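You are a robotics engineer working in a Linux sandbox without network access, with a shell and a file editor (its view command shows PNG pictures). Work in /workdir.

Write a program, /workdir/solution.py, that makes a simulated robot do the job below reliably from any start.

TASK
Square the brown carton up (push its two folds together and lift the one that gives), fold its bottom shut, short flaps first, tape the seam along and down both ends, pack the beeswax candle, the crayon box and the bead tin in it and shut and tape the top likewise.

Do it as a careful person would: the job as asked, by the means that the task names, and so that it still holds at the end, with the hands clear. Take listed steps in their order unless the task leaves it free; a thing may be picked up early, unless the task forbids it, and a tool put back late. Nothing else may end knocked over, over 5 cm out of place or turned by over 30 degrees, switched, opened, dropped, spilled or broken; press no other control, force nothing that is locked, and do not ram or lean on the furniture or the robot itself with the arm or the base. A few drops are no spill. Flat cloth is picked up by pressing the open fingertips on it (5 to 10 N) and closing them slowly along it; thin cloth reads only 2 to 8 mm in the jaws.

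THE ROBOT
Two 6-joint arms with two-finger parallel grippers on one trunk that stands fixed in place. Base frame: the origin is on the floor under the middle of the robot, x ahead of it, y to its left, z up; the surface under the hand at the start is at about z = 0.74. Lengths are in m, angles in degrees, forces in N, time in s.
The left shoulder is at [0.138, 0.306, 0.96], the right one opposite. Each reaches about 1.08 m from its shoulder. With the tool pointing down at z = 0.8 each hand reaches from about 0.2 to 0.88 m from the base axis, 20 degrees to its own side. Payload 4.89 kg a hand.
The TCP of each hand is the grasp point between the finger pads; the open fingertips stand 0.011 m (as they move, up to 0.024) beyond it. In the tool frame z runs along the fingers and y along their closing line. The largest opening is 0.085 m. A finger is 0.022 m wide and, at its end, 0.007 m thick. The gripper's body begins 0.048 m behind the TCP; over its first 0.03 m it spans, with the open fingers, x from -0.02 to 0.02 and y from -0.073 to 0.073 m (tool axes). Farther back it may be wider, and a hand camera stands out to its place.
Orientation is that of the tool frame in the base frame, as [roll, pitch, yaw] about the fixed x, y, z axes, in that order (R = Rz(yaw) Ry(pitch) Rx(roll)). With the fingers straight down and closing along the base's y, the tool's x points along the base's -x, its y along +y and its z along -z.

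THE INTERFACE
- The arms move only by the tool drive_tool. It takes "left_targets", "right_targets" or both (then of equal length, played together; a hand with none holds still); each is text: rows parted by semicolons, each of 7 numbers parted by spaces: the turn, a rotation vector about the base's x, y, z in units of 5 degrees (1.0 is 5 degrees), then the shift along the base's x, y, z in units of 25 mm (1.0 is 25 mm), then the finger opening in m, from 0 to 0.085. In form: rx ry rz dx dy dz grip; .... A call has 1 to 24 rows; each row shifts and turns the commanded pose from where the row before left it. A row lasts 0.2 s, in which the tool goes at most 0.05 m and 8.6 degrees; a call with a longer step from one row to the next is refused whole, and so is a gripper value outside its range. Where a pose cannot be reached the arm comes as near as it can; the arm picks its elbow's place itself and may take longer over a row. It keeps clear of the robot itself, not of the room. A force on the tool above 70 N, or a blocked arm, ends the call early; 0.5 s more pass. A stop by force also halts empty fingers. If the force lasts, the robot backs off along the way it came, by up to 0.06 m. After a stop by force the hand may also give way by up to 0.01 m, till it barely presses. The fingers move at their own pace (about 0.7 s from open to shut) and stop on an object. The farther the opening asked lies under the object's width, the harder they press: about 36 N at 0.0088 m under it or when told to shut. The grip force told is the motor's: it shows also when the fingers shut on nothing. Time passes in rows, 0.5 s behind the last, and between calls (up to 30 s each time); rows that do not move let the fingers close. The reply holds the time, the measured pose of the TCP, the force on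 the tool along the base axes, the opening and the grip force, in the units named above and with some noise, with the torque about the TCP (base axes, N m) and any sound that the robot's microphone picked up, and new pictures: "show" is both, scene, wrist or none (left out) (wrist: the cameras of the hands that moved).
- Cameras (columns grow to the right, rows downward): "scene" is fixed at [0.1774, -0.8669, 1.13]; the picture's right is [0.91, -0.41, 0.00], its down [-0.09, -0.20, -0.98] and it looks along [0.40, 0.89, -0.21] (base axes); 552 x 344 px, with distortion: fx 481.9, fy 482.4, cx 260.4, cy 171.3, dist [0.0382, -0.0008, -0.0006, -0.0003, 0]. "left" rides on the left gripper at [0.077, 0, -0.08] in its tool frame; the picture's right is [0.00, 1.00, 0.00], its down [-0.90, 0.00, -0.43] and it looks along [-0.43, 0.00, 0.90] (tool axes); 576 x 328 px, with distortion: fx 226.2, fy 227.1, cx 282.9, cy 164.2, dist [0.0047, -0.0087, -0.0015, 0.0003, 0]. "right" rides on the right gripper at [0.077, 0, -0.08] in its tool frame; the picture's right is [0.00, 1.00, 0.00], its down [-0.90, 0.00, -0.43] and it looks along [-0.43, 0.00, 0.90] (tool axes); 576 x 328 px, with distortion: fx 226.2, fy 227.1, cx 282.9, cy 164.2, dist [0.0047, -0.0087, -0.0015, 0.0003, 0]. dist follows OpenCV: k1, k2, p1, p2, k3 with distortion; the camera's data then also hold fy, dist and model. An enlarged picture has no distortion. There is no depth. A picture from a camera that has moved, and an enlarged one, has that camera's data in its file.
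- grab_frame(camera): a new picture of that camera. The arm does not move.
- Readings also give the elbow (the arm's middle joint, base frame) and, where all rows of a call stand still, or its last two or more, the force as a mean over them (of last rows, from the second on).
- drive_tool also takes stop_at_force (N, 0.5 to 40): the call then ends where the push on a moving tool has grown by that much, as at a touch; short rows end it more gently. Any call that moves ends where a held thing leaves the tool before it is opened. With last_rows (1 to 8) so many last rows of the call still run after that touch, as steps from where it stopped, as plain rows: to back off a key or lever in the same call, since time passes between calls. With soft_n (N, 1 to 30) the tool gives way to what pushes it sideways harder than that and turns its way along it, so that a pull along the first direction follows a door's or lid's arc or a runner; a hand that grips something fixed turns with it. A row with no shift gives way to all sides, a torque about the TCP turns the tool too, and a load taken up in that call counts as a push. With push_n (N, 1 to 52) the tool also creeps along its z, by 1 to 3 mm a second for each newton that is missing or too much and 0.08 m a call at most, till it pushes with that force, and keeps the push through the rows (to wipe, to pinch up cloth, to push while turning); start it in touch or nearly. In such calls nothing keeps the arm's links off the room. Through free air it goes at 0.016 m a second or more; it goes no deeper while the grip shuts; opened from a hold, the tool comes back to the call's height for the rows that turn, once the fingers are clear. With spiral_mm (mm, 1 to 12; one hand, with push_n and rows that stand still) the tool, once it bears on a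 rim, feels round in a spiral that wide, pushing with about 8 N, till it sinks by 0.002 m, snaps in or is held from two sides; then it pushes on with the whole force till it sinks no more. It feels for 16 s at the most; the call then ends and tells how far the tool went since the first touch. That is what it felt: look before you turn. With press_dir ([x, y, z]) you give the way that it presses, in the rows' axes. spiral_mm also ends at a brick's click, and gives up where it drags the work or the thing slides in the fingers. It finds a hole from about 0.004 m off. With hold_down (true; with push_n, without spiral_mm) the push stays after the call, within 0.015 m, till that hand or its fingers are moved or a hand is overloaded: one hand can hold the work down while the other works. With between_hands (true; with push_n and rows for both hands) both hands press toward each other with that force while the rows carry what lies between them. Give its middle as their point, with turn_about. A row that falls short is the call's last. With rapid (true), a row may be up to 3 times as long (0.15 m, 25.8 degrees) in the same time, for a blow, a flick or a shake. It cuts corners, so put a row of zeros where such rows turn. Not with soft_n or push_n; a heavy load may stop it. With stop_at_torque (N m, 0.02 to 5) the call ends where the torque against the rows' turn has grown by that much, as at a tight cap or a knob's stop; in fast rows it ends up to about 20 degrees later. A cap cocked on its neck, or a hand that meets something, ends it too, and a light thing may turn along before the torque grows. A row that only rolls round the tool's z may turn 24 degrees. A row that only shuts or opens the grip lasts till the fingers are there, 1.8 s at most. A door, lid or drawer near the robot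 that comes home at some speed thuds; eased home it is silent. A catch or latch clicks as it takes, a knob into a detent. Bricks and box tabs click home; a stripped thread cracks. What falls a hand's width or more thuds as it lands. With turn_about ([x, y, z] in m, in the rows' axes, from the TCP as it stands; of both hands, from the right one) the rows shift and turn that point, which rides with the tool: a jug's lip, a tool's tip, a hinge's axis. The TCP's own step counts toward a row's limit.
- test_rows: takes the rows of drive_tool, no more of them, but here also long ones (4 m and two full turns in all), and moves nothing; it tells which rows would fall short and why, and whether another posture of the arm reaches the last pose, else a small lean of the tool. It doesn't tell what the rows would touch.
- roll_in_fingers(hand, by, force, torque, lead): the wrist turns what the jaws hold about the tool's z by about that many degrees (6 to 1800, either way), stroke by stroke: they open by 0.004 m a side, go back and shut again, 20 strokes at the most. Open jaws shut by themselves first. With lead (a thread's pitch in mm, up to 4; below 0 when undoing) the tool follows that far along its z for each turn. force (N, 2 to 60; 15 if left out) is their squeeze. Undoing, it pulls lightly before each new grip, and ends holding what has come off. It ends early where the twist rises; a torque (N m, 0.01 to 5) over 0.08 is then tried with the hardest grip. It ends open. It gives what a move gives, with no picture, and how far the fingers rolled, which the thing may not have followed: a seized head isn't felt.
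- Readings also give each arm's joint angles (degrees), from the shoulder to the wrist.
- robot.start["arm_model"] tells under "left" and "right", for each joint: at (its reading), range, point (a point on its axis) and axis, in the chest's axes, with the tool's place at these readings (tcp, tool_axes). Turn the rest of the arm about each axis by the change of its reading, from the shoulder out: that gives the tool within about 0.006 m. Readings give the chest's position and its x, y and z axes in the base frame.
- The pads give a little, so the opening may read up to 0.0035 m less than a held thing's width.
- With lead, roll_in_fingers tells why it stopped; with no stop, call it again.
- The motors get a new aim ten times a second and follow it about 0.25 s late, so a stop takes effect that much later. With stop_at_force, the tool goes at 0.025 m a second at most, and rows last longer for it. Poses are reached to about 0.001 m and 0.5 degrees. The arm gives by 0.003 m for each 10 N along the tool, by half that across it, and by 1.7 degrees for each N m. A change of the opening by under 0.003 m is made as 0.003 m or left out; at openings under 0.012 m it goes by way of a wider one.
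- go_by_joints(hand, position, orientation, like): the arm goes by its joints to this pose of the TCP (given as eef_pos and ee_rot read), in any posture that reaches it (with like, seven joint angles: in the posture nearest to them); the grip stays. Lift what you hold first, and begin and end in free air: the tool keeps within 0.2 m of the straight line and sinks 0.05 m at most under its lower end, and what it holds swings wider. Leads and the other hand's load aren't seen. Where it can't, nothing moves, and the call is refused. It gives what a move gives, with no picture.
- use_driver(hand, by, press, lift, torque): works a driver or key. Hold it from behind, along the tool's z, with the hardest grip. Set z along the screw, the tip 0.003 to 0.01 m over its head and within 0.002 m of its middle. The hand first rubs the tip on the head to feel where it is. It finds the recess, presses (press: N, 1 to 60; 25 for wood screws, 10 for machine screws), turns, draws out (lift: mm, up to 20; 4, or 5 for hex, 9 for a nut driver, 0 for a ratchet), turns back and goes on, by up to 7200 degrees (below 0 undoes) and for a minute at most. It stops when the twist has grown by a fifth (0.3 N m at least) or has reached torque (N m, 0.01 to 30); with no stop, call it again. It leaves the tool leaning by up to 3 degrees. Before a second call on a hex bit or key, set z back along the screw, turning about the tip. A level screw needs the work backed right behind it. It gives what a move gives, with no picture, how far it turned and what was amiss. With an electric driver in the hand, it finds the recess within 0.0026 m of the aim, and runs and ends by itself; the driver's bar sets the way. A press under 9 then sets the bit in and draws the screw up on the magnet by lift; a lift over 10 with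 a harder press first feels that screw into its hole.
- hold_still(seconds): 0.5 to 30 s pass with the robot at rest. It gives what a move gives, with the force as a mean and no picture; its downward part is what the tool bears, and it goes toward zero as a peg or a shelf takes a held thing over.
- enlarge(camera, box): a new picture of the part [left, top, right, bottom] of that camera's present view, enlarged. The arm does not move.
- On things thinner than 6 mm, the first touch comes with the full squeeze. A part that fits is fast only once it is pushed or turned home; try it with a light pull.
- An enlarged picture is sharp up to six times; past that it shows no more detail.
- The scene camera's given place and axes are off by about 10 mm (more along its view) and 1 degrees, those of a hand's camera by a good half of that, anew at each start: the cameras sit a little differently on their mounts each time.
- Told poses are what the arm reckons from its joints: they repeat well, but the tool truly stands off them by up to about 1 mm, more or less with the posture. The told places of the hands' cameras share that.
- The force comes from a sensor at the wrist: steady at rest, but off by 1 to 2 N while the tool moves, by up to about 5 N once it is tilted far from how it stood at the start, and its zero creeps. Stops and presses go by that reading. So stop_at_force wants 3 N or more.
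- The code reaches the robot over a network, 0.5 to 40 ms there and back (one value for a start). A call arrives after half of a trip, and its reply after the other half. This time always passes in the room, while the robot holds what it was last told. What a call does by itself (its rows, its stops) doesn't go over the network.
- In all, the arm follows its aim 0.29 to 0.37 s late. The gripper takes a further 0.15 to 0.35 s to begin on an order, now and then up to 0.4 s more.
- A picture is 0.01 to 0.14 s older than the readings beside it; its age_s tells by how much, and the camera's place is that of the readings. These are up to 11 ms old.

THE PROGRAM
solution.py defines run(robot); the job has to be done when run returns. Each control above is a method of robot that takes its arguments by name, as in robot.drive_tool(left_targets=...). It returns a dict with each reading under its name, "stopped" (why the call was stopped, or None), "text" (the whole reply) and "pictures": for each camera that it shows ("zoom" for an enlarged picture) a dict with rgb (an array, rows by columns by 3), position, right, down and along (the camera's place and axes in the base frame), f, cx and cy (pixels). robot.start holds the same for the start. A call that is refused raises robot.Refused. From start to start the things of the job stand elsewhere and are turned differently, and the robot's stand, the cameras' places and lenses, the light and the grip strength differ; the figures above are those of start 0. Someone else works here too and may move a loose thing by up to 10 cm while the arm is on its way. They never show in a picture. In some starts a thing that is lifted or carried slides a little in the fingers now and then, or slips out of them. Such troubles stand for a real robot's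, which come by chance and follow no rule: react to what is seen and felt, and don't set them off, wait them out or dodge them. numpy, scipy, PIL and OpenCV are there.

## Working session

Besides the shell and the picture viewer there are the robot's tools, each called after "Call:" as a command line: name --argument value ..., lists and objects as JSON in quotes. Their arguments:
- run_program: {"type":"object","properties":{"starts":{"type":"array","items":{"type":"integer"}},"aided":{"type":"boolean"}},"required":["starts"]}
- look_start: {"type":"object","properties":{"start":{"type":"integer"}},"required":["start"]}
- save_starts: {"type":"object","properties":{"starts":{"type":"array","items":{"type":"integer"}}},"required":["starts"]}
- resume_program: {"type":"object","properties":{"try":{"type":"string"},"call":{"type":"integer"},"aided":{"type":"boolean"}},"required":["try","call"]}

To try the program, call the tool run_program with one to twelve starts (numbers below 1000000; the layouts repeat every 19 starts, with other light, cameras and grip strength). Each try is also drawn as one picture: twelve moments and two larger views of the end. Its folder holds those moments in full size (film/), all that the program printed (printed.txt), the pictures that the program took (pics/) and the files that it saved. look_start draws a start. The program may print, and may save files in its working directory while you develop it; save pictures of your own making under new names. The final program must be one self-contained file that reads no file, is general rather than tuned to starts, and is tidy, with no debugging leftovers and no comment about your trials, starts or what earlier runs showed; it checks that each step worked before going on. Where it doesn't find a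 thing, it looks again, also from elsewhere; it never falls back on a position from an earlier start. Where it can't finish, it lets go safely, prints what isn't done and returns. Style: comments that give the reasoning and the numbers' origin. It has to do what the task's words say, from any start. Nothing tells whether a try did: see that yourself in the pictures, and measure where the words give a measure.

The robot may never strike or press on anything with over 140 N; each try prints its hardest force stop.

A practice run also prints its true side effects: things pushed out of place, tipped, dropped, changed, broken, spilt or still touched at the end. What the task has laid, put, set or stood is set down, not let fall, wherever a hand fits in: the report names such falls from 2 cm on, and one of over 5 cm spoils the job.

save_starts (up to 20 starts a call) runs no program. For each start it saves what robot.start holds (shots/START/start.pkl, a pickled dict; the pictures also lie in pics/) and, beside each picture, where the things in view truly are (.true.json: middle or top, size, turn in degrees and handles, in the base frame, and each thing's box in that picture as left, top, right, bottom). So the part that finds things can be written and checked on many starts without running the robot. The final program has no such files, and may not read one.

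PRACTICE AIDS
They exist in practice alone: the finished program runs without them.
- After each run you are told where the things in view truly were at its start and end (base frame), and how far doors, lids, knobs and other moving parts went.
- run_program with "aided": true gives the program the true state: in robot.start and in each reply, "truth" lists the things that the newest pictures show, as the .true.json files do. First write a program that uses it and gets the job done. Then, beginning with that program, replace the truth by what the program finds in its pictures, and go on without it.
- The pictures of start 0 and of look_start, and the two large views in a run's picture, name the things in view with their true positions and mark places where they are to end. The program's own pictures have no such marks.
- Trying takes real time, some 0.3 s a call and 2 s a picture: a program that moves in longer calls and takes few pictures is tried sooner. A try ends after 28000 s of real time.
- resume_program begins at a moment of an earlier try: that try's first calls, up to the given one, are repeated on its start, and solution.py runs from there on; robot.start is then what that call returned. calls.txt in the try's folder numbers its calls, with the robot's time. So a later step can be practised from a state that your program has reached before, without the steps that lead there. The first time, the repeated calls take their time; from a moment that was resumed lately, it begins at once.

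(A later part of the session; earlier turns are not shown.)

Call:
run_program --starts '[19,21,25,27,34,37]' --aided true

```text
start 19: the program ran to its end; ended at 103 s after 56 calls; force stops 0; side effects: none; picture: runs/036_start19/film.png
truly, at the start (base frame, m): brown carton middle [0.681, 0.166, 0.742], turned -95.0 degrees; beeswax candle middle [0.693, 0.388, 0.765], turned -3.0 degrees; brown carton inside top [0.636, 0.169, 0.818], turned -95.0 degrees; crayon box middle [0.697, 0.475, 0.763], turned -3.0 degrees; bead tin middle [0.701, 0.563, 0.763], turned -3.0 degrees; brown carton back bottom flap middle [0.58, 0.024, 0.751], turned to 0.0 degrees (shut 90.0, open 0.0); brown carton right bottom flap middle [0.581, -0.012, 0.744], turned to -0.0 degrees (shut 90.0, open 0.0); brown carton back wall middle [0.668, 0.016, 0.751], turned to 178.0 degrees (shut 90.0, open 0.0); brown carton right wall middle [0.666, -0.019, 0.744], turned to 2.0 degrees (shut 90.0, open 0.0); red project board middle [0.697, 0.475, 0.744], turned -3.0 degrees; brown carton right top flap middle [0.75, -0.026, 0.744], turned to -0.0 degrees (shut 90.0, open 0.0); brown carton back top flap middle [0.757, 0.009, 0.751], turned to 0.0 degrees (shut 90.0, open 0.0); blue tape gun middle [0.707, -0.202, 0.769], turned -1.0 degrees; brown carton front bottom flap middle [0.592, 0.173, 0.742], turned to 0.0 degrees (shut 90.0, open 0.0); brown carton left bottom flap middle [0.599, 0.208, 0.748], turned to 0.0 degrees (shut 90.0, open 0.0); brown carton left wall middle [0.684, 0.201, 0.748], turned to 2.0 degrees (shut 90.0, open 0.0)
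truly, at the end (base frame, m): brown carton middle [0.634, 0.173, 0.866], turned -179.0 degrees; beeswax candle middle [0.693, 0.388, 0.765], turned -3.0 degrees; crayon box middle [0.697, 0.475, 0.763], turned -3.0 degrees; bead tin middle [0.701, 0.563, 0.763], turned -3.0 degrees; brown carton front bottom flap middle [0.635, 0.146, 0.944], turned to 46.0 degrees (shut 90.0, open 0.0); brown carton back bottom flap middle [0.636, 0.043, 0.947], turned to 38.3 degrees (shut 90.0, open 0.0); brown carton right bottom flap middle [0.562, 0.094, 0.916], turned to 86.2 degrees (shut 90.0, open 0.0); brown carton left bottom flap middle [0.709, 0.098, 0.915], turned to 86.9 degrees (shut 90.0, open 0.0); brown carton back wall middle [0.637, 0.02, 0.866], turned to 90.5 degrees (shut 90.0, open 0.0); brown carton right wall middle [0.523, 0.093, 0.866], turned to 89.5 degrees (shut 90.0, open 0.0)
truly, parts that move: brown carton back bottom flap turns from 90 (shut) to 0 (open) degrees: 0 at the start, 0 to 80.8 on the way, 38.3 at the end; brown carton right bottom flap turns from 90 (shut) to 0 (open) degrees: -0 at the start, -0 to 98.6 on the way, 86.2 at the end; brown carton back wall turns from 90 (shut) to 0 (open) degrees: 178 at the start, 45 to 178 on the way, 90.5 at the end; brown carton right wall turns from 90 (shut) to 0 (open) degrees: 2 at the start, 2 to 135.1 on the way, 89.5 at the end; brown carton right top flap turns from 90 (shut) to 0 (open) degrees: -0 at the start, -0 to -0 on the way, 0 at the end; brown carton back top flap turns from 90 (shut) to 0 (open) degrees: 0 at the start, 0 to 6.1 on the way, 1.2 at the end; brown carton front bottom flap turns from 90 (shut) to 0 (open) degrees: 0 at the start, 0 to 88.8 on the way, 46 at the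 end; brown carton left bottom flap turns from 90 (shut) to 0 (open) degrees: 0 at the start, 0 to 97.2 on the way, 86.9 at the end
[5 t=16] site ease 1.1547 51
[5 t=16] site [0.6458 0.0899 0.    ]
[6 t=23] flat [  0.6748   0.0904 -94.4606] 0.9766 0.9899
      true: backB=0 backT=0 backW=178 frontB=0 frontT=0 leftB=0 leftT=0 leftW=2 rightB=-0 rightT=-0 rightW=2 c=[0.681, 0.166, 0.742] yaw=-95.0 tilt=0
[6 t=23] flat is fine 0.9316
[10 t=30] squeeze {'left': 21.1994, 'right': 20.1169}
[11 t=34] lifted {'left': 12.5555, 'right': 11.6285}
    14 stopped in row 7 (left hand): the held thing left the tool; the commanded pose i
    16 stopped in row 5 (left hand): the held thing left the tool; the commanded pose i
[18 t=54] carton [0.6491 0.1216 0.9721 6.5774] rough [0.6458 0.1399 0.    ] 0.64 [np.float32(0.37), np.float32(0.52)] [0.0003 0.0004 0.2045 0.2035]
      true: backB=0 backT=0 backW=111 frontB=0 frontT=0 leftB=0 leftT=0 leftW=69 rightB=-0 rightT=0 rightW=69 c=[0.646, 0.19, 0.846] yaw=-90.0 tilt=69
[21 t=62] clamp 45 {'left': 8.1954, 'right': 8.6869}
    24 stopped in row 3 (left hand): the held thing left the tool; the commanded pose i
[28 t=76] carton [ 0.6425  0.0889  1.6071  3.1225 -2.2282 -0.8085 -0.0211 -1.3378] rough [  0.7308   0.0999 -15.    ] 0.52 [np.float32(0.77), np.float32(0.21)] [0.0003 0.0003 0.1971 0.2631 0.5711 0.5189 0.6438 0.6362]
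      true: backB=0 backT=0 backW=93 frontB=0 frontT=2 leftB=0 leftT=0 leftW=87 rightB=0 rightT=0 rightW=87 c=[0.643, 0.167, 0.866] yaw=-178.0 tilt=90
[39 t=103] carton [ 0.6368  0.0961  1.3769  0.4248 44.2758 37.5496 80.3399 79.0894] rough [ 0.6375  0.1189 -3.3929] 0.68 [np.float32(0.82), np.float32(0.82)] [0.0003 0.0002 0.1836 0.3105 1.1621 0.3007 1.2437 1.3812]
      true: backB=38 backT=1 backW=90 frontB=46 frontT=2 leftB=87 leftT=0 leftW=90 rightB=86 rightT=0 rightW=90 c=[0.634, 0.173, 0.866] yaw=-179.0 tilt=90

start 21: the program ran to its end; ended at 125 s after 66 calls; force stops 0; side effects: none; picture: runs/036_start21/film.png
truly, at the start (base frame, m): brown carton middle [0.644, 0.095, 0.742], turned -68.0 degrees; beeswax candle middle [0.725, 0.379, 0.765], turned 108.0 degrees; brown carton inside top [0.603, 0.078, 0.818], turned -68.0 degrees; crayon box middle [0.641, 0.352, 0.763], turned 108.0 degrees; bead tin middle [0.557, 0.324, 0.763], turned 108.0 degrees; red project board middle [0.641, 0.352, 0.744], turned 108.0 degrees; brown carton back bottom flap middle [0.619, -0.078, 0.751], turned to 0.0 degrees (shut 90.0, open 0.0); brown carton right bottom flap middle [0.636, -0.109, 0.744], turned to -0.0 degrees (shut 90.0, open 0.0); brown carton front bottom flap middle [0.562, 0.061, 0.742], turned to 0.0 degrees (shut 90.0, open 0.0); brown carton back wall middle [0.701, -0.044, 0.751], turned to 178.0 degrees (shut 90.0, open 0.0); brown carton left bottom flap middle [0.552, 0.095, 0.748], turned to 0.0 degrees (shut 90.0, open 0.0); blue tape gun middle [0.654, -0.254, 0.769], turned 0.0 degrees; brown carton left wall middle [0.631, 0.127, 0.748], turned to 2.0 degrees (shut 90.0, open 0.0); brown carton back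 top flap middle [0.784, -0.01, 0.751], turned to 0.0 degrees (shut 90.0, open 0.0); brown carton left top flap middle [0.71, 0.16, 0.748], turned to 0.0 degrees (shut 90.0, open 0.0); brown carton front top flap middle [0.727, 0.129, 0.742], turned to 0.0 degrees (shut 90.0, open 0.0)
truly, at the end (base frame, m): brown carton middle [0.629, 0.085, 0.866], turned 170.0 degrees; beeswax candle middle [0.725, 0.379, 0.765], turned 108.0 degrees; brown carton inside top [0.616, 0.01, 0.911], turned 170.0 degrees; crayon box middle [0.641, 0.352, 0.763], turned 108.0 degrees; bead tin middle [0.557, 0.324, 0.763], turned 108.0 degrees; brown carton back bottom flap middle [0.6, -0.067, 0.955], turned to -1.3 degrees (shut 90.0, open 0.0); brown carton front bottom flap middle [0.627, 0.077, 0.954], turned to 12.1 degrees (shut 90.0, open 0.0); brown carton right bottom flap middle [0.54, 0.022, 0.925], turned to 72.1 degrees (shut 90.0, open 0.0); brown carton left bottom flap middle [0.688, -0.002, 0.919], turned to 81.9 degrees (shut 90.0, open 0.0); brown carton back wall middle [0.6, -0.066, 0.866], turned to 91.2 degrees (shut 90.0, open 0.0); brown carton right wall middle [0.504, 0.028, 0.866], turned to 88.8 degrees (shut 90.0, open 0.0)
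truly, parts that move: brown carton back bottom flap turns from 90 (shut) to 0 (open) degrees: 0 at the start, -1.4 to 0 on the way, -1.3 at the end; brown carton right bottom flap turns from 90 (shut) to 0 (open) degrees: -0 at the start, -0 to 99.2 on the way, 72.1 at the end; brown carton front bottom flap turns from 90 (shut) to 0 (open) degrees: 0 at the start, 0 to 40.1 on the way, 12.1 at the end; brown carton back wall turns from 90 (shut) to 0 (open) degrees: 178 at the start, 45 to 178 on the way, 91.2 at the end; brown carton left bottom flap turns from 90 (shut) to 0 (open) degrees: 0 at the start, 0 to 95.8 on the way, 81.9 at the end; brown carton left wall turns from 90 (shut) to 0 (open) degrees: 2 at the start, 2 to 135.1 on the way, 88.8 at the end; brown carton back top flap turns from 90 (shut) to 0 (open) degrees: 0 at the start, 0 to 6.3 on the way, 1.5 at the end; brown carton left top flap turns from 90 (shut) to 0 (open) degrees: 0 at the start, 0 to 0 on the way, 0 at the end
[5 t=16] site ease 1.5182 190
[5 t=16] site [  0.6332   0.065  -10.    ]
[6 t=26] flat [  0.6718   0.0246 -67.4282] 0.936 0.9955
      true: backB=0 backT=0 backW=178 frontB=0 frontT=0 leftB=0 leftT=0 leftW=2 rightB=-0 c=[0.644, 0.095, 0.742] yaw=-68.0 tilt=0
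[6 t=26] drag [ 0.6718  0.0246 22.5718] [0.6532 0.045  5.    ] -1.8317 1.4384
[9 t=32] press {'left': 11.5, 'right': 19.6} {'left': 0.0018, 'right': 0.0018}
[10 t=33] press {'left': 6.8, 'right': 11.2} {'left': -0.0004, 'right': -0.0022}
[11 t=35] press {'left': 6.6, 'right': 8.9} {'left': -0.0007, 'right': -0.0043}
[12 t=36] press {'left': 4.9, 'right': 6.7} {'left': -0.001, 'right': -0.0054}
[13 t=40] dragged [array([0.7, 0.9, 3.9]), array([ 1. , -1.9,  5.7])]
[15 t=43] flat [  0.655    0.043  -84.5439] 0.9784 1.0
      true: backB=0 backT=0 backW=178 frontB=0 frontT=0 leftB=0 leftT=0 leftW=2 rightB=0 rightW=2 
[15 t=43] flat is fine 1.4384
[19 t=51] squeeze {'left': 17.8335, 'right': 16.5584}
[20 t=54] lifted {'left': 11.2634, 'right': 9.8266}
    25 stopped in row 5 (left hand): the held thing left the tool; the commanded pose i
[27 t=75] carton [ 0.6434  0.1    -9.6197  5.4187] rough [  0.6432   0.115  -10.    ] 0.65 [np.float32(0.33), np.float32(0.43)] [0.0004 0.0004 0.2276 0.217 ]
      true: backB=0 backT=0 backW=111 frontB=0 frontT=0 leftB=0 leftT=0 leftW=69 rightB=0 rightW=69 c=[0.653, 0.165, 0.845] yaw=-100.0 tilt=69
[30 t=83] clamp 45 {'left': 6.6609, 'right': 7.204}
[36 t=97] carton [ 0.6295  0.0641 -8.4673  3.6052 -1.7541 -0.4313 -0.4656  0.681 ] rough [  0.7582   0.06   -10.    ] 0.51 [np.float32(0.78), np.float32(0.13)] [0.0003 0.0004 0.239  0.3186 0.6312 0.5846 0.8911 0.5579]
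      true: backB=0 backT=0 backW=94 frontB=0 frontT=2 leftB=0 leftT=0 leftW=86 rightB=0 rightW=86 c=[0.645, 0.14, 0.866] yaw=172.0 tilt=90
[47 t=125] carton [ 0.6234  0.0512 -9.5885  3.8686 53.0272 81.2986 80.8214 80.8732] rough [ 0.6195  0.0641 -8.4673] 0.62 [np.float32(0.45), np.float32(0.46)] [0.0004 0.0004 0.3729 0.4698 1.4037 2.2866 1.7443 1.8818]
      true: backB=-1 backT=2 backW=91 frontB=12 frontT=-2 leftB=82 leftT=0 leftW=89 rightB=72 rightT=0 rightW=89 c=[0.629, 0.085, 0.866] yaw=170.0 tilt=90

start 25: the program ran to its end; ended at 95 s after 48 calls; force stops 0; side effects: parcel left bottom is still touched; parcel right bottom is still touched; picture: runs/036_start25/film.png
truly, at the start (base frame, m): brown carton middle [0.537, 0.183, 0.742], turned -69.0 degrees; beeswax candle middle [0.616, 0.494, 0.765], turned 119.0 degrees; brown carton inside top [0.496, 0.166, 0.818], turned -69.0 degrees; crayon box middle [0.539, 0.451, 0.763], turned 119.0 degrees; bead tin middle [0.462, 0.408, 0.763], turned 119.0 degrees; brown carton back bottom flap middle [0.509, 0.011, 0.751], turned to 0.0 degrees (shut 90.0, open 0.0); brown carton right bottom flap middle [0.526, -0.021, 0.744], turned to -0.0 degrees (shut 90.0, open 0.0); brown carton back wall middle [0.592, 0.043, 0.751], turned to 178.0 degrees (shut 90.0, open 0.0); brown carton front bottom flap middle [0.455, 0.15, 0.742], turned to 0.0 degrees (shut 90.0, open 0.0); brown carton left bottom flap middle [0.445, 0.185, 0.748], turned to 0.0 degrees (shut 90.0, open 0.0); brown carton right wall middle [0.605, 0.01, 0.744], turned to 2.0 degrees (shut 90.0, open 0.0); brown carton left wall middle [0.525, 0.215, 0.748], turned to 2.0 degrees (shut 90.0, open 0.0); brown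 carton back top flap middle [0.675, 0.075, 0.751], turned to 0.0 degrees (shut 90.0, open 0.0); brown carton right top flap middle [0.684, 0.041, 0.744], turned to -0.0 degrees (shut 90.0, open 0.0); brown carton front top flap middle [0.62, 0.215, 0.742], turned to 0.0 degrees (shut 90.0, open 0.0); red project board middle [0.539, 0.451, 0.744], turned 119.0 degrees
truly, at the end (base frame, m): brown carton middle [0.549, 0.227, 0.866], turned -179.0 degrees; brown carton inside top [0.55, 0.15, 0.911], turned -179.0 degrees; bead tin middle [0.462, 0.408, 0.763], turned 119.0 degrees; brown carton left bottom flap middle [0.622, 0.152, 0.909], turned to 95.8 degrees (shut 90.0, open 0.0); brown carton back bottom flap middle [0.546, 0.073, 0.955], turned to 0.0 degrees (shut 90.0, open 0.0); brown carton right bottom flap middle [0.474, 0.148, 0.91], turned to 95.2 degrees (shut 90.0, open 0.0); brown carton back wall middle [0.546, 0.073, 0.866], turned to 91.8 degrees (shut 90.0, open 0.0); brown carton front bottom flap middle [0.549, 0.227, 0.955], turned to 0.0 degrees (shut 90.0, open 0.0); brown carton left wall middle [0.66, 0.151, 0.866], turned to 88.2 degrees (shut 90.0, open 0.0); brown carton right wall middle [0.436, 0.148, 0.866], turned to 88.2 degrees (shut 90.0, open 0.0); brown carton back top flap middle [0.546, 0.073, 0.778], turned to 0.3 degrees (shut 90.0, open 0.0); brown carton front top flap middle [0.549, 0.226, 0.778], turned to 1.1 degrees (shut 90.0, open 0.0); brown carton left top flap middle [0.66, 0.151, 0.782], turned to 0.0 degrees (shut 90.0, open 0.0); brown carton right top flap middle [0.436, 0.149, 0.782], turned to 0.0 degrees (shut 90.0, open 0.0); leaflet middle [0.846, 0.117, 0.873], turned -84.0 degrees; red project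 board middle [0.539, 0.451, 0.744], turned 119.0 degrees
truly, parts that move: brown carton back bottom flap turns from 90 (shut) to 0 (open) degrees: 0 at the start, 0 to 0 on the way, 0 at the end; brown carton right bottom flap turns from 90 (shut) to 0 (open) degrees: -0 at the start, -0 to 101.4 on the way, 95.2 at the end; brown carton back wall turns from 90 (shut) to 0 (open) degrees: 178 at the start, 45 to 178 on the way, 91.8 at the end; brown carton front bottom flap turns from 90 (shut) to 0 (open) degrees: 0 at the start, 0 to 0 on the way, 0 at the end; brown carton left bottom flap turns from 90 (shut) to 0 (open) degrees: 0 at the start, 0 to 95.9 on the way, 95.8 at the end; brown carton right wall turns from 90 (shut) to 0 (open) degrees: 2 at the start, 2 to 135.1 on the way, 88.2 at the end; brown carton left wall turns from 90 (shut) to 0 (open) degrees: 2 at the start, 2 to 135.1 on the way, 88.2 at the end; brown carton back top flap turns from 90 (shut) to 0 (open) degrees: 0 at the start, 0 to 0.5 on the way, 0.3 at the end
[5 t=17] site ease 0.9806 42
[5 t=17] site [0.5558 0.1502 0.    ]
[6 t=25] flat [  0.5623   0.1115 -68.7825] 0.9431 0.9003
      true: backB=0 backT=0 backW=178 frontB=0 frontT=0 leftB=0 leftT=0 leftW=2 rightB=-0 rightT=-0 rightW=2 c=[0.537, 0.183, 0.742] yaw=-69.0 tilt=0
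[6 t=25] flat is fine 2.2333
[10 t=34] squeeze {'left': 21.5757, 'right': 22.1559}
[11 t=37] lifted {'left': 15.2795, 'right': 13.7989}
    14 stopped in row 7 (left hand): the held thing left the tool; the commanded pose i
    16 stopped in row 5 (left hand): the held thing left the tool; the commanded pose i
[18 t=59] carton [ 0.5588  0.1594  0.5913 12.5294] rough [0.5558 0.1752 0.    ] 0.64 [np.float32(0.65), np.float32(0.64)] [0.0003 0.0004 0.1979 0.2248]
      true: backB=0 backT=0 backW=106 frontB=0 frontT=0 leftB=0 leftT=0 leftW=74 rightB=-0 rightT=0 rightW=74 c=[0.56, 0.242, 0.849] yaw=-90.0 tilt=74
[21 t=68] clamp 45 {'left': 9.0892, 'right': 9.7933}
    24 stopped in row 3 (left hand): the held thing left the tool; the commanded pose i
[28 t=82] carton [ 0.5531  0.1483  0.5209  1.4759 -3.1215 -2.356   0.0535 -1.8296] rough [ 0.6408  0.1452 20.    ] 0.53 [np.float32(0.76), np.float32(0.21)] [0.0003 0.0003 0.2344 0.3314 0.626  0.6314 1.0231 0.5069]
      true: backB=0 backT=-0 backW=92 frontB=0 frontT=1 leftB=0 leftT=0 leftW=88 rightB=0 rightT=0 rightW=88 c=[0.555, 0.227, 0.866] yaw=-179.0 tilt=90
    33 left hand out of reach, approached as far as the arm can: row 6 (row 6: the arm would meet the robot's body; short by 0.026 m and 7.0 degrees)
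Traceback (most recent call last):
  File "solution.py", line 1146, in run
    try: main(job)
         ~~~~^^^^^
  File "solution.py", line 1149, in main
    def main(job): job.do()
                   ~~~~~~^^
  File "solution.py", line 1106, in do
    self.crease('bottom')
    ~~~~~~~~~~~^^^^^^^^^^
  File "solution.py", line 1095, in crease
    self.play(self.carton, strokes)
    ~~~~~~~~~^^^^^^^^^^^^^^^^^^^^^^
  File "solution.py", line 932, in play
    self.arms.move(speed, rest=rest, **{hand: on(frame, way) for hand, way in zip(HANDS, poses) if way})
    ~~~~~~~~~~~~~~^^^^^^^^^^^^^^^^^^^^^^^^^^^^^^^^^^^^^^^^^^^^^^^^^^^^^^^^^^^^^^^^^^^^^^^^^^^^^^^^^^^^^^
  File "solution.py", line 199, in move
    raise Failed(stopped)
<run_path>.Failed: the left hand does not reach its goal

start 27: the program ran to its end; ended at 99 s after 53 calls; force stops 0; side effects: none; picture: runs/036_start27/film.png
truly, at the start (base frame, m): brown carton middle [0.628, -0.371, 0.742], turned -134.0 degrees; beeswax candle middle [0.846, -0.241, 0.765], turned -34.0 degrees; brown carton inside top [0.596, -0.34, 0.818], turned -134.0 degrees; crayon box middle [0.895, -0.168, 0.763], turned -34.0 degrees; bead tin middle [0.944, -0.094, 0.763], turned -34.0 degrees; blue tape gun middle [0.432, -0.628, 0.769], turned -48.0 degrees; brown carton back wall middle [0.524, -0.478, 0.751], turned to 178.0 degrees (shut 90.0, open 0.0); brown carton back top flap middle [0.588, -0.54, 0.751], turned to 0.0 degrees (shut 90.0, open 0.0); brown carton right bottom flap middle [0.438, -0.444, 0.744], turned to -0.0 degrees (shut 90.0, open 0.0); brown carton back bottom flap middle [0.46, -0.416, 0.751], turned to 0.0 degrees (shut 90.0, open 0.0); brown carton left bottom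 flap middle [0.592, -0.286, 0.748], turned to 0.0 degrees (shut 90.0, open 0.0); brown carton front top flap middle [0.692, -0.432, 0.742], turned to 0.0 degrees (shut 90.0, open 0.0); brown carton front bottom flap middle [0.564, -0.309, 0.742], turned to 0.0 degrees (shut 90.0, open 0.0); brown carton left wall middle [0.653, -0.345, 0.748], turned to 2.0 degrees (shut 90.0, open 0.0); brown carton left top flap middle [0.714, -0.405, 0.748], turned to 0.0 degrees (shut 90.0, open 0.0); leaflet middle [0.852, -0.637, 0.873], turned -129.0 degrees
truly, at the end (base frame, m): brown carton middle [0.633, -0.288, 0.866], turned -178.0 degrees; beeswax candle middle [0.846, -0.24, 0.765], turned -34.0 degrees; brown carton inside top [0.636, -0.365, 0.911], turned -178.0 degrees; crayon box middle [0.895, -0.167, 0.763], turned -34.0 degrees; bead tin middle [0.944, -0.094, 0.763], turned -34.0 degrees; brown carton left bottom flap middle [0.744, -0.361, 0.951], turned to 0.0 degrees (shut 90.0, open 0.0); brown carton right bottom flap middle [0.52, -0.369, 0.951], turned to 0.1 degrees (shut 90.0, open 0.0); brown carton back bottom flap middle [0.63, -0.442, 0.955], turned to 0.0 degrees (shut 90.0, open 0.0); brown carton front bottom flap middle [0.633, -0.288, 0.955], turned to 0.2 degrees (shut 90.0, open 0.0); brown carton left wall middle [0.744, -0.361, 0.866], turned to 86.6 degrees (shut 90.0, open 0.0); brown carton right wall middle [0.52, -0.369, 0.866], turned to 86.6 degrees (shut 90.0, open 0.0); brown carton back wall middle [0.63, -0.442, 0.866], turned to 93.4 degrees (shut 90.0, open 0.0); brown carton left top flap middle [0.744, -0.361, 0.782], turned to 0.0 degrees (shut 90.0, open 0.0); brown carton right top flap middle [0.52, -0.369, 0.782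], turned to 0.0 degrees (shut 90.0, open 0.0); brown carton back top flap middle [0.63, -0.442, 0.778], turned to 0.0 degrees (shut 90.0, open 0.0); brown carton front top flap middle [0.633, -0.289, 0.778], turned to 1.0 degrees (shut 90.0, open 0.0)
truly, parts that move: brown carton back wall turns from 90 (shut) to 0 (open) degrees: 178 at the start, 45 to 178 on the way, 93.4 at the end; brown carton back top flap turns from 90 (shut) to 0 (open) degrees: 0 at the start, 0 to 0 on the way, 0 at the end; brown carton right bottom flap turns from 90 (shut) to 0 (open) degrees: -0 at the start, -0 to 0.1 on the way, 0.1 at the end; brown carton back bottom flap turns from 90 (shut) to 0 (open) degrees: 0 at the start, 0 to 0 on the way, 0 at the end; brown carton left bottom flap turns from 90 (shut) to 0 (open) degrees: 0 at the start, 0 to 0 on the way, 0 at the end; brown carton front top flap turns from 90 (shut) to 0 (open) degrees: 0 at the start, -0.3 to 1 on the way, 1 at the end; brown carton front bottom flap turns from 90 (shut) to 0 (open) degrees: 0 at the start, 0 to 0.2 on the way, 0.2 at the end; brown carton left wall turns from 90 (shut) to 0 (open) degrees: 2 at the start, 2 to 135.1 on the way, 86.6 at the end
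 0.0018}
[10 t=32] press {'left': 8.0, 'right': 14.0} {'left': -0.001, 'right': -0.0022}
[11 t=34] press {'left': 5.6, 'right': 5.8} {'left': -0.0018, 'right': -0.0054}
[12 t=38] dragged [array([-0.5, -2.6,  4. ]), array([-4.3, -1.9,  8.1])]
[14 t=41] flat [   0.6119   -0.3887 -106.8432] 0.8384 0.9387
      true: backB=0 backT=0 backW=178 frontB=0 frontT=-0 leftB=0 leftT=0 leftW=2 rightB=0 c=[0.635, -0.317, 0.742] yaw=-107.0 tilt=0
[14 t=41] flat is fine 1.3764
[18 t=49] squeeze {'left': 17.6826, 'right': 18.5229}
[19 t=52] lifted {'left': 11.5107, 'right': 11.9629}
    22 stopped in row 5 (left hand): the held thing left the tool; the commanded pose i
[25 t=72] carton [ 0.6379 -0.3436  0.3059  3.6781] rough [ 0.6802 -0.32    0.    ] 0.62 [np.float32(0.35), np.float32(0.1)] [0.0004 0.0011 0.2586 0.5875]
      true: backB=0 backT=0 backW=110 frontB=0 frontT=-0 leftB=0 leftT=0 leftW=70 rightB=0 c=[0.635, -0.266, 0.846] yaw=-90.0 tilt=70
[28 t=81] clamp 45 {'left': 6.9935, 'right': 7.8935}
    31 stopped in row 3 (right hand): the held thing left the tool; the commanded pose 
[35 t=96] carton [ 0.6321 -0.3665  2.1279  3.0118 -0.3692  1.5114 -0.2688  0.7364] rough [  0.7002  -0.35   -30.    ] 0.52 [np.float32(0.78), np.float32(0.15)] [0.0003 0.0003 0.185  0.2805 0.5662 0.5057 0.9186 0.4985]
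      true: backB=0 backT=0 backW=93 frontB=0 frontT=1 leftB=0 leftT=0 leftW=87 rightB=0 rightW=87 c=[0.633, -0.288, 0.866] yaw=-178.0 tilt=90
    36 right hand out of reach, approached as far as the arm can: row 7 (row 7: the arm would meet the other arm; short by 0.006 m and 1.0 degrees)
call last):
  File "solution.py", line 1146, in run
    try: main(job)
         ~~~~^^^^^
  File "solution.py", line 1149, in main
    def main(job): job.do()
                   ~~~~~~^^
  File "solution.py", line 1106, in do
    self.crease('bottom')
    ~~~~~~~~~~~^^^^^^^^^^
  File "solution.py", line 1094, in crease
    self.come_to(self.carton, strokes[0])
    ~~~~~~~~~~~~^^^^^^^^^^^^^^^^^^^^^^^^^
  File "solution.py", line 936, in come_to
    self.arms.travel(**{hand: on(frame, way[0]) for hand, way in zip(HANDS, stroke[1:]) if way})
    ~~~~~~~~~~~~~~~~^^^^^^^^^^^^^^^^^^^^^^^^^^^^^^^^^^^^^^^^^^^^^^^^^^^^^^^^^^^^^^^^^^^^^^^^^^^^
  File "solution.py", line 245, in travel
    return self.move(keep_on=keep_on, **ways)
           ~~~~~~~~~^^^^^^^^^^^^^^^^^^^^^^^^^
  File "solution.py", line 199, in move
    raise Failed(stopped)
<run_path>.Failed: the right hand does not reach its goal

start 34: the program ran to its end; ended at 131 s after 68 calls; force stops 0; side effects: none; picture: runs/036_start34/film.png
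truly, at the start (base frame, m): brown carton middle [0.606, 0.086, 0.742], turned -85.0 degrees; beeswax candle middle [0.538, 0.277, 0.765], turned 0.0 degrees; brown carton inside top [0.562, 0.082, 0.819], turned -85.0 degrees; crayon box middle [0.537, 0.365, 0.763], turned 0.0 degrees; bead tin middle [0.537, 0.453, 0.763], turned 0.0 degrees; brown carton back bottom flap middle [0.53, -0.071, 0.751], turned to 0.0 degrees (shut 90.0, open 0.0); brown carton front bottom flap middle [0.518, 0.079, 0.742], turned to -0.0 degrees (shut 90.0, open 0.0); brown carton back wall middle [0.619, -0.063, 0.751], turned to 178.0 degrees (shut 90.0, open 0.0); brown carton left bottom flap middle [0.519, 0.114, 0.748], turned to 0.0 degrees (shut 90.0, open 0.0); brown carton left wall middle [0.603, 0.121, 0.748], turned to 2.0 degrees (shut 90.0, open 0.0); red project board middle [0.537, 0.365, 0.744], turned 0.0 degrees; brown carton right bottom flap middle [0.537, -0.105, 0.744], turned to -0.0 degrees (shut 90.0, open 0.0); brown carton back top flap middle [0.707, -0.056, 0.751], turned to 0.0 degrees (shut 90.0, open 0.0); brown carton front top flap middle [0.695, 0.094, 0.742], turned to -0.0 degrees (shut 90.0, open 0.0); brown carton left top flap middle [0.688, 0.128, 0.748], turned to 0.0 degrees (shut 90.0, open 0.0); blue tape gun middle [0.605, -0.23, 0.769], turned -13.0 degrees
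truly, at the end (base frame, m): brown carton middle [0.594, 0.129, 0.866], turned -179.0 degrees; beeswax candle middle [0.538, 0.277, 0.765], turned 0.0 degrees; brown carton inside top [0.596, 0.052, 0.911], turned -179.0 degrees; crayon box middle [0.537, 0.365, 0.763], turned 0.0 degrees; bead tin middle [0.537, 0.453, 0.763], turned 0.0 degrees; brown carton back bottom flap middle [0.591, -0.026, 0.955], turned to -1.2 degrees (shut 90.0, open 0.0); brown carton front bottom flap middle [0.594, 0.118, 0.954], turned to 15.7 degrees (shut 90.0, open 0.0); brown carton right bottom flap middle [0.517, 0.049, 0.925], turned to 71.3 degrees (shut 90.0, open 0.0); brown carton left bottom flap middle [0.666, 0.055, 0.915], turned to 87.8 degrees (shut 90.0, open 0.0); brown carton back wall middle [0.591, -0.025, 0.866], turned to 92.6 degrees (shut 90.0, open 0.0); brown carton right wall middle [0.481, 0.05, 0.866], turned to 87.4 degrees (shut 90.0, open 0.0)
truly, parts that move: brown carton back bottom flap turns from 90 (shut) to 0 (open) degrees: 0 at the start, -1.2 to 0 on the way, -1.2 at the end; brown carton front bottom flap turns from 90 (shut) to 0 (open) degrees: -0 at the start, -0 to 43.2 on the way, 15.7 at the end; brown carton back wall turns from 90 (shut) to 0 (open) degrees: 178 at the start, 45 to 178 on the way, 92.6 at the end; brown carton left bottom flap turns from 90 (shut) to 0 (open) degrees: 0 at the start, 0 to 96 on the way, 87.8 at the end; brown carton left wall turns from 90 (shut) to 0 (open) degrees: 2 at the start, 2 to 135.1 on the way, 87.4 at the end; brown carton right bottom flap turns from 90 (shut) to 0 (open) degrees: -0 at the start, -0 to 100.7 on the way, 71.3 at the end; brown carton back top flap turns from 90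 (shut) to 0 (open) degrees: 0 at the start, 0 to 5.3 on the way, 1.6 at the end; brown carton front top flap turns from 90 (shut) to 0 (open) degrees: -0 at the start, -1.5 to 1.8 on the way, -1.4 at the end
[5 t=17] site ease 1.2035 55
[5 t=17] site [0.6017 0.111  0.    ]
[6 t=26] flat [  0.6118   0.0101 -84.8427] 0.9148 0.8965
      true: backB=0 backT=0 backW=178 frontB=-0 frontT=-0 leftB=0 leftT=0 leftW=2 rightB=-0 rightT=-0 c=[0.606, 0.086, 0.742] yaw=-85.0 tilt=0
[6 t=26] drag [0.6118 0.0101 5.1573] [ 0.6817  0.046  25.    ] -1.8 0.9323
[9 t=32] press {'left': 14.0, 'right': 19.8} {'left': 0.0018, 'right': 0.0018}
[10 t=34] press {'left': 7.8, 'right': 11.9} {'left': -0.0014, 'right': -0.0022}
[11 t=35] press {'left': 7.9, 'right': 7.2} {'left': -0.0021, 'right': -0.0046}
[12 t=36] press {'left': 5.5, 'right': 5.1} {'left': -0.0029, 'right': -0.005}
[13 t=40] dragged [array([-1.3, -1.8,  4.5]), array([-3.5, -1.2,  4.7])]
[15 t=44] flat [  0.6808   0.0447 -65.2771] 0.8355 0.9392
      true: backB=0 backT=0 backW=178 frontB=0 frontT=0 leftB=0 leftT=0 leftW=2 rightB=0 c=[0.65, 0.115, 0.742] yaw=-66.0 tilt=0
[15 t=44] flat is fine 0.9323
[19 t=52] squeeze {'left': 18.8785, 'right': 18.012}
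[20 t=55] lifted {'left': 11.9084, 'right': 11.0909}
    24 stopped in row 6 (left hand): the held thing left the tool; the commanded pose i
    26 stopped in row 5 (left hand): the held thing left the tool; the commanded pose i
[28 t=78] carton [0.6052 0.1321 1.0818 8.5793] rough [0.6067 0.151  0.    ] 0.64 [np.float32(0.49), np.float32(0.49)] [0.0004 0.0004 0.2219 0.2286]
      true: backB=0 backT=0 backW=109 frontB=0 frontT=0 leftB=0 leftT=0 leftW=71 rightB=0 c=[0.604, 0.206, 0.847] yaw=-90.0 tilt=71
[31 t=87] clamp 30 {'left': 9.0285, 'right': 10.5207}
    34 stopped in row 3 (left hand): the held thing left the tool; the commanded pose i
[38 t=103] carton [ 0.5964  0.1081  2.9812  1.5215 -2.3556  2.8499 -4.2064 -0.3293] rough [ 0.6967  0.111  15.    ] 0.51 [np.float32(0.73), np.float32(0.21)] [0.0003 0.0003 0.1882 0.3101 0.5219 0.4994 0.4609 0.6812]
      true: backB=0 backT=0 backW=93 frontB=0 frontT=2 leftB=0 leftT=0 leftW=87 rightB=0 rightW=87 c=[0.598, 0.187, 0.866] yaw=-177.0 tilt=90
[49 t=131] carton [  0.5924   0.0973 -10.0077  -8.4308  50.7425  79.5275  80.6485  82.7872] rough [0.5914 0.1031 2.9812] 0.62 [np.float32(0.31), np.float32(0.31)] [0.0003 0.0008 0.4845 0.6361 4.6999 1.9492 3.9857 2.0644]
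      true: backB=-1 backT=2 backW=93 frontB=16 frontT=-1 leftB=88 leftT=0 leftW=87 rightB=71 rightT=-0 rightW=87 c=[0.594, 0.129, 0.866] yaw=-179.0 tilt=90

start 37: the program ran to its end; ended at 127 s after 65 calls; force stops 0; side effects: none; picture: runs/036_start37/film.png
truly, at the start (base frame, m): brown carton middle [0.677, 0.108, 0.742], turned -58.0 degrees; beeswax candle middle [0.529, 0.498, 0.765], turned -171.0 degrees; brown carton inside top [0.639, 0.085, 0.818], turned -58.0 degrees; crayon box middle [0.542, 0.411, 0.763], turned -171.0 degrees; bead tin middle [0.555, 0.324, 0.763], turned -171.0 degrees; red project board middle [0.542, 0.411, 0.744], turned -171.0 degrees; brown carton back bottom flap middle [0.682, -0.066, 0.751], turned to 0.0 degrees (shut 90.0, open 0.0); brown carton front bottom flap middle [0.602, 0.061, 0.742], turned to 0.0 degrees (shut 90.0, open 0.0); blue tape gun middle [0.637, -0.218, 0.769], turned -15.0 degrees; brown carton right bottom flap middle [0.704, -0.093, 0.744], turned to -0.0 degrees (shut 90.0, open 0.0); brown carton left bottom flap middle [0.586, 0.093, 0.748], turned to 0.0 degrees (shut 90.0, open 0.0); brown carton back wall middle [0.757, -0.018, 0.751], turned to 178.0 degrees (shut 90.0, open 0.0); brown carton left wall middle [0.658, 0.138, 0.748], turned to 2.0 degrees (shut 90.0, open 0.0); brown carton back top flap middle [0.832, 0.029, 0.751], turned to 0.0 degrees (shut 90.0, open 0.0); brown carton front top flap middle [0.752, 0.156, 0.742], turned to 0.0 degrees (shut 90.0, open 0.0); brown carton left top flap middle [0.73, 0.183, 0.748], turned to 0.0 degrees (shut 90.0, open 0.0)
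truly, at the end (base frame, m): brown carton middle [0.626, 0.125, 0.866], turned 167.0 degrees; beeswax candle middle [0.529, 0.498, 0.765], turned -171.0 degrees; brown carton inside top [0.61, 0.05, 0.911], turned 167.0 degrees; crayon box middle [0.542, 0.411, 0.763], turned -171.0 degrees; bead tin middle [0.555, 0.324, 0.763], turned -171.0 degrees; brown carton back bottom flap middle [0.591, -0.025, 0.955], turned to -1.1 degrees (shut 90.0, open 0.0); brown carton front bottom flap middle [0.625, 0.117, 0.954], turned to 12.0 degrees (shut 90.0, open 0.0); brown carton right bottom flap middle [0.535, 0.066, 0.924], turned to 73.9 degrees (shut 90.0, open 0.0); brown carton left bottom flap middle [0.681, 0.034, 0.92], turned to 79.6 degrees (shut 90.0, open 0.0); brown carton back wall middle [0.591, -0.025, 0.866], turned to 90.7 degrees (shut 90.0, open 0.0); brown carton right wall middle [0.5, 0.074, 0.866], turned to 89.3 degrees (shut 90.0, open 0.0)
truly, parts that move: brown carton back bottom flap turns from 90 (shut) to 0 (open) degrees: 0 at the start, -1.1 to 0 on the way, -1.1 at the end; brown carton front bottom flap turns from 90 (shut) to 0 (open) degrees: 0 at the start, 0 to 39.1 on the way, 12 at the end; brown carton right bottom flap turns from 90 (shut) to 0 (open) degrees: -0 at the start, -0 to 100.3 on the way, 73.9 at the end; brown carton left bottom flap turns from 90 (shut) to 0 (open) degrees: 0 at the start, 0 to 95.8 on the way, 79.6 at the end; brown carton back wall turns from 90 (shut) to 0 (open) degrees: 178 at the start, 45 to 178 on the way, 90.7 at the end; brown carton left wall turns from 90 (shut) to 0 (open) degrees: 2 at the start, 2 to 135.1 on the way, 89.3 at the end; brown carton back top flap turns from 90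 (shut) to 0 (open) degrees: 0 at the start, -0.1 to 6.7 on the way, 1.5 at the end; brown carton front top flap turns from 90 (shut) to 0 (open) degrees: 0 at the start, -1.9 to 1.8 on the way, -1.4 at the end
[5 t=17] site ease 1.4734 169
[5 t=17] site [  0.6257   0.1051 -10.    ]
[6 t=27] flat [  0.7168   0.0439 -57.5155] 0.9364 0.9314
      true: backB=0 backT=0 backW=178 frontB=0 frontT=0 leftB=0 leftT=0 leftW=2 rightB=-0 c=[0.677, 0.108, 0.742] yaw=-58.0 tilt=0
[6 t=27] drag [ 0.7168  0.0439 32.4845] [  0.6657   0.0801 -10.    ] -1.2371 1.2478
[9 t=33] press {'left': 12.4, 'right': 16.2} {'left': 0.0018, 'right': 0.0018}
[10 t=34] press {'left': 8.1, 'right': 9.4} {'left': -0.0008, 'right': -0.0022}
[11 t=36] press {'left': 5.8, 'right': 7.2} {'left': -0.0016, 'right': -0.0036}
[12 t=41] dragged [array([ 0.4, -1.4,  3.5]), array([ 3. , -1.6,  8.9])]
[14 t=45] flat [  0.6694   0.0765 -99.0895] 0.9342 0.9477
      true: backB=-0 backT=0 backW=178 frontB=0 frontT=0 leftB=0 leftT=0 leftW=2 rightB=0 c=[0.682, 0.151, 0.742] yaw=-99.0 tilt=0
[14 t=45] flat is fine 1.1227
[18 t=53] squeeze {'left': 20.9219, 'right': 19.2827}
[19 t=56] lifted {'left': 12.6669, 'right': 11.1028}
[25 t=76] carton [ 0.6349  0.1314 -9.4928  6.2032] rough [  0.6307   0.1501 -10.    ] 0.67 [np.float32(0.34), np.float32(0.45)] [0.0004 0.0004 0.213  0.1975]
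      true: backB=-0 backT=0 backW=110 frontB=0 frontT=0 leftB=0 leftT=0 leftW=70 rightB=-0 c=[0.645, 0.202, 0.846] yaw=-100.0 tilt=70
[28 t=84] clamp 45 {'left': 8.0065, 'right': 9.7334}
    31 stopped in row 3 (right hand): the held thing left the tool; the commanded pose 
[35 t=99] carton [ 0.6221  0.1052 -7.8712  2.9841  0.3596  1.887  -0.1934  2.6448] rough [  0.6207   0.1351 -15.    ] 0.52 [np.float32(0.83), np.float32(0.83)] [0.0003 0.0003 0.1898 0.2732 0.456  0.494  0.815  0.4619]
      true: backB=-0 backT=0 backW=93 frontB=0 frontT=1 leftB=0 leftT=0 leftW=87 rightB=0 rightW=87 c=[0.636, 0.181, 0.866] yaw=172.0 tilt=90
[46 t=126] carton [  0.6182   0.0924 -12.802    4.0013  56.882   82.0864  80.9698  84.2862] rough [ 0.6171  0.1052 -7.8712] 0.61 [np.float32(0.43), np.float32(0.43)] [0.0003 0.0004 0.4197 0.4729 2.3539 2.4164 1.6666 2.9436]
      true: backB=-1 backT=2 backW=91 frontB=12 frontT=-1 leftB=80 leftT=0 leftW=89 rightB=74 rightT=0 rightW=89 c=[0.626, 0.125, 0.866] yaw=167.0 tilt=90
```

```bash
cd /workdir; sed -n 34,50p runs/036_start21/calls.txt | cut -c1-120; ls runs/036_start21/film
```

```text
34 59.5 s drive_tool
35 62.4 s drive_tool
36 67.8 s drive_tool
37 68.7 s drive_tool
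38 70.0 s drive_tool
39 71.9 s drive_tool
40 74.8 s drive_tool
41 74.8 s grab_frame
42 74.9 s grab_frame
43 79.3 s drive_tool
44 81.2 s drive_tool
45 83.3 s drive_tool
46 86.7 s drive_tool
47 88.0 s drive_tool
48 89.6 s drive_tool
49 91.1 s drive_tool
50 96.5 s drive_tool
00_0s.png
01_14s.png
02_26s.png
03_40s.png
04_46s.png
05_59s.png
06_68s.png
07_81s.png
08_87s.png
09_106s.png
10_114s.png
11_125s.png
```

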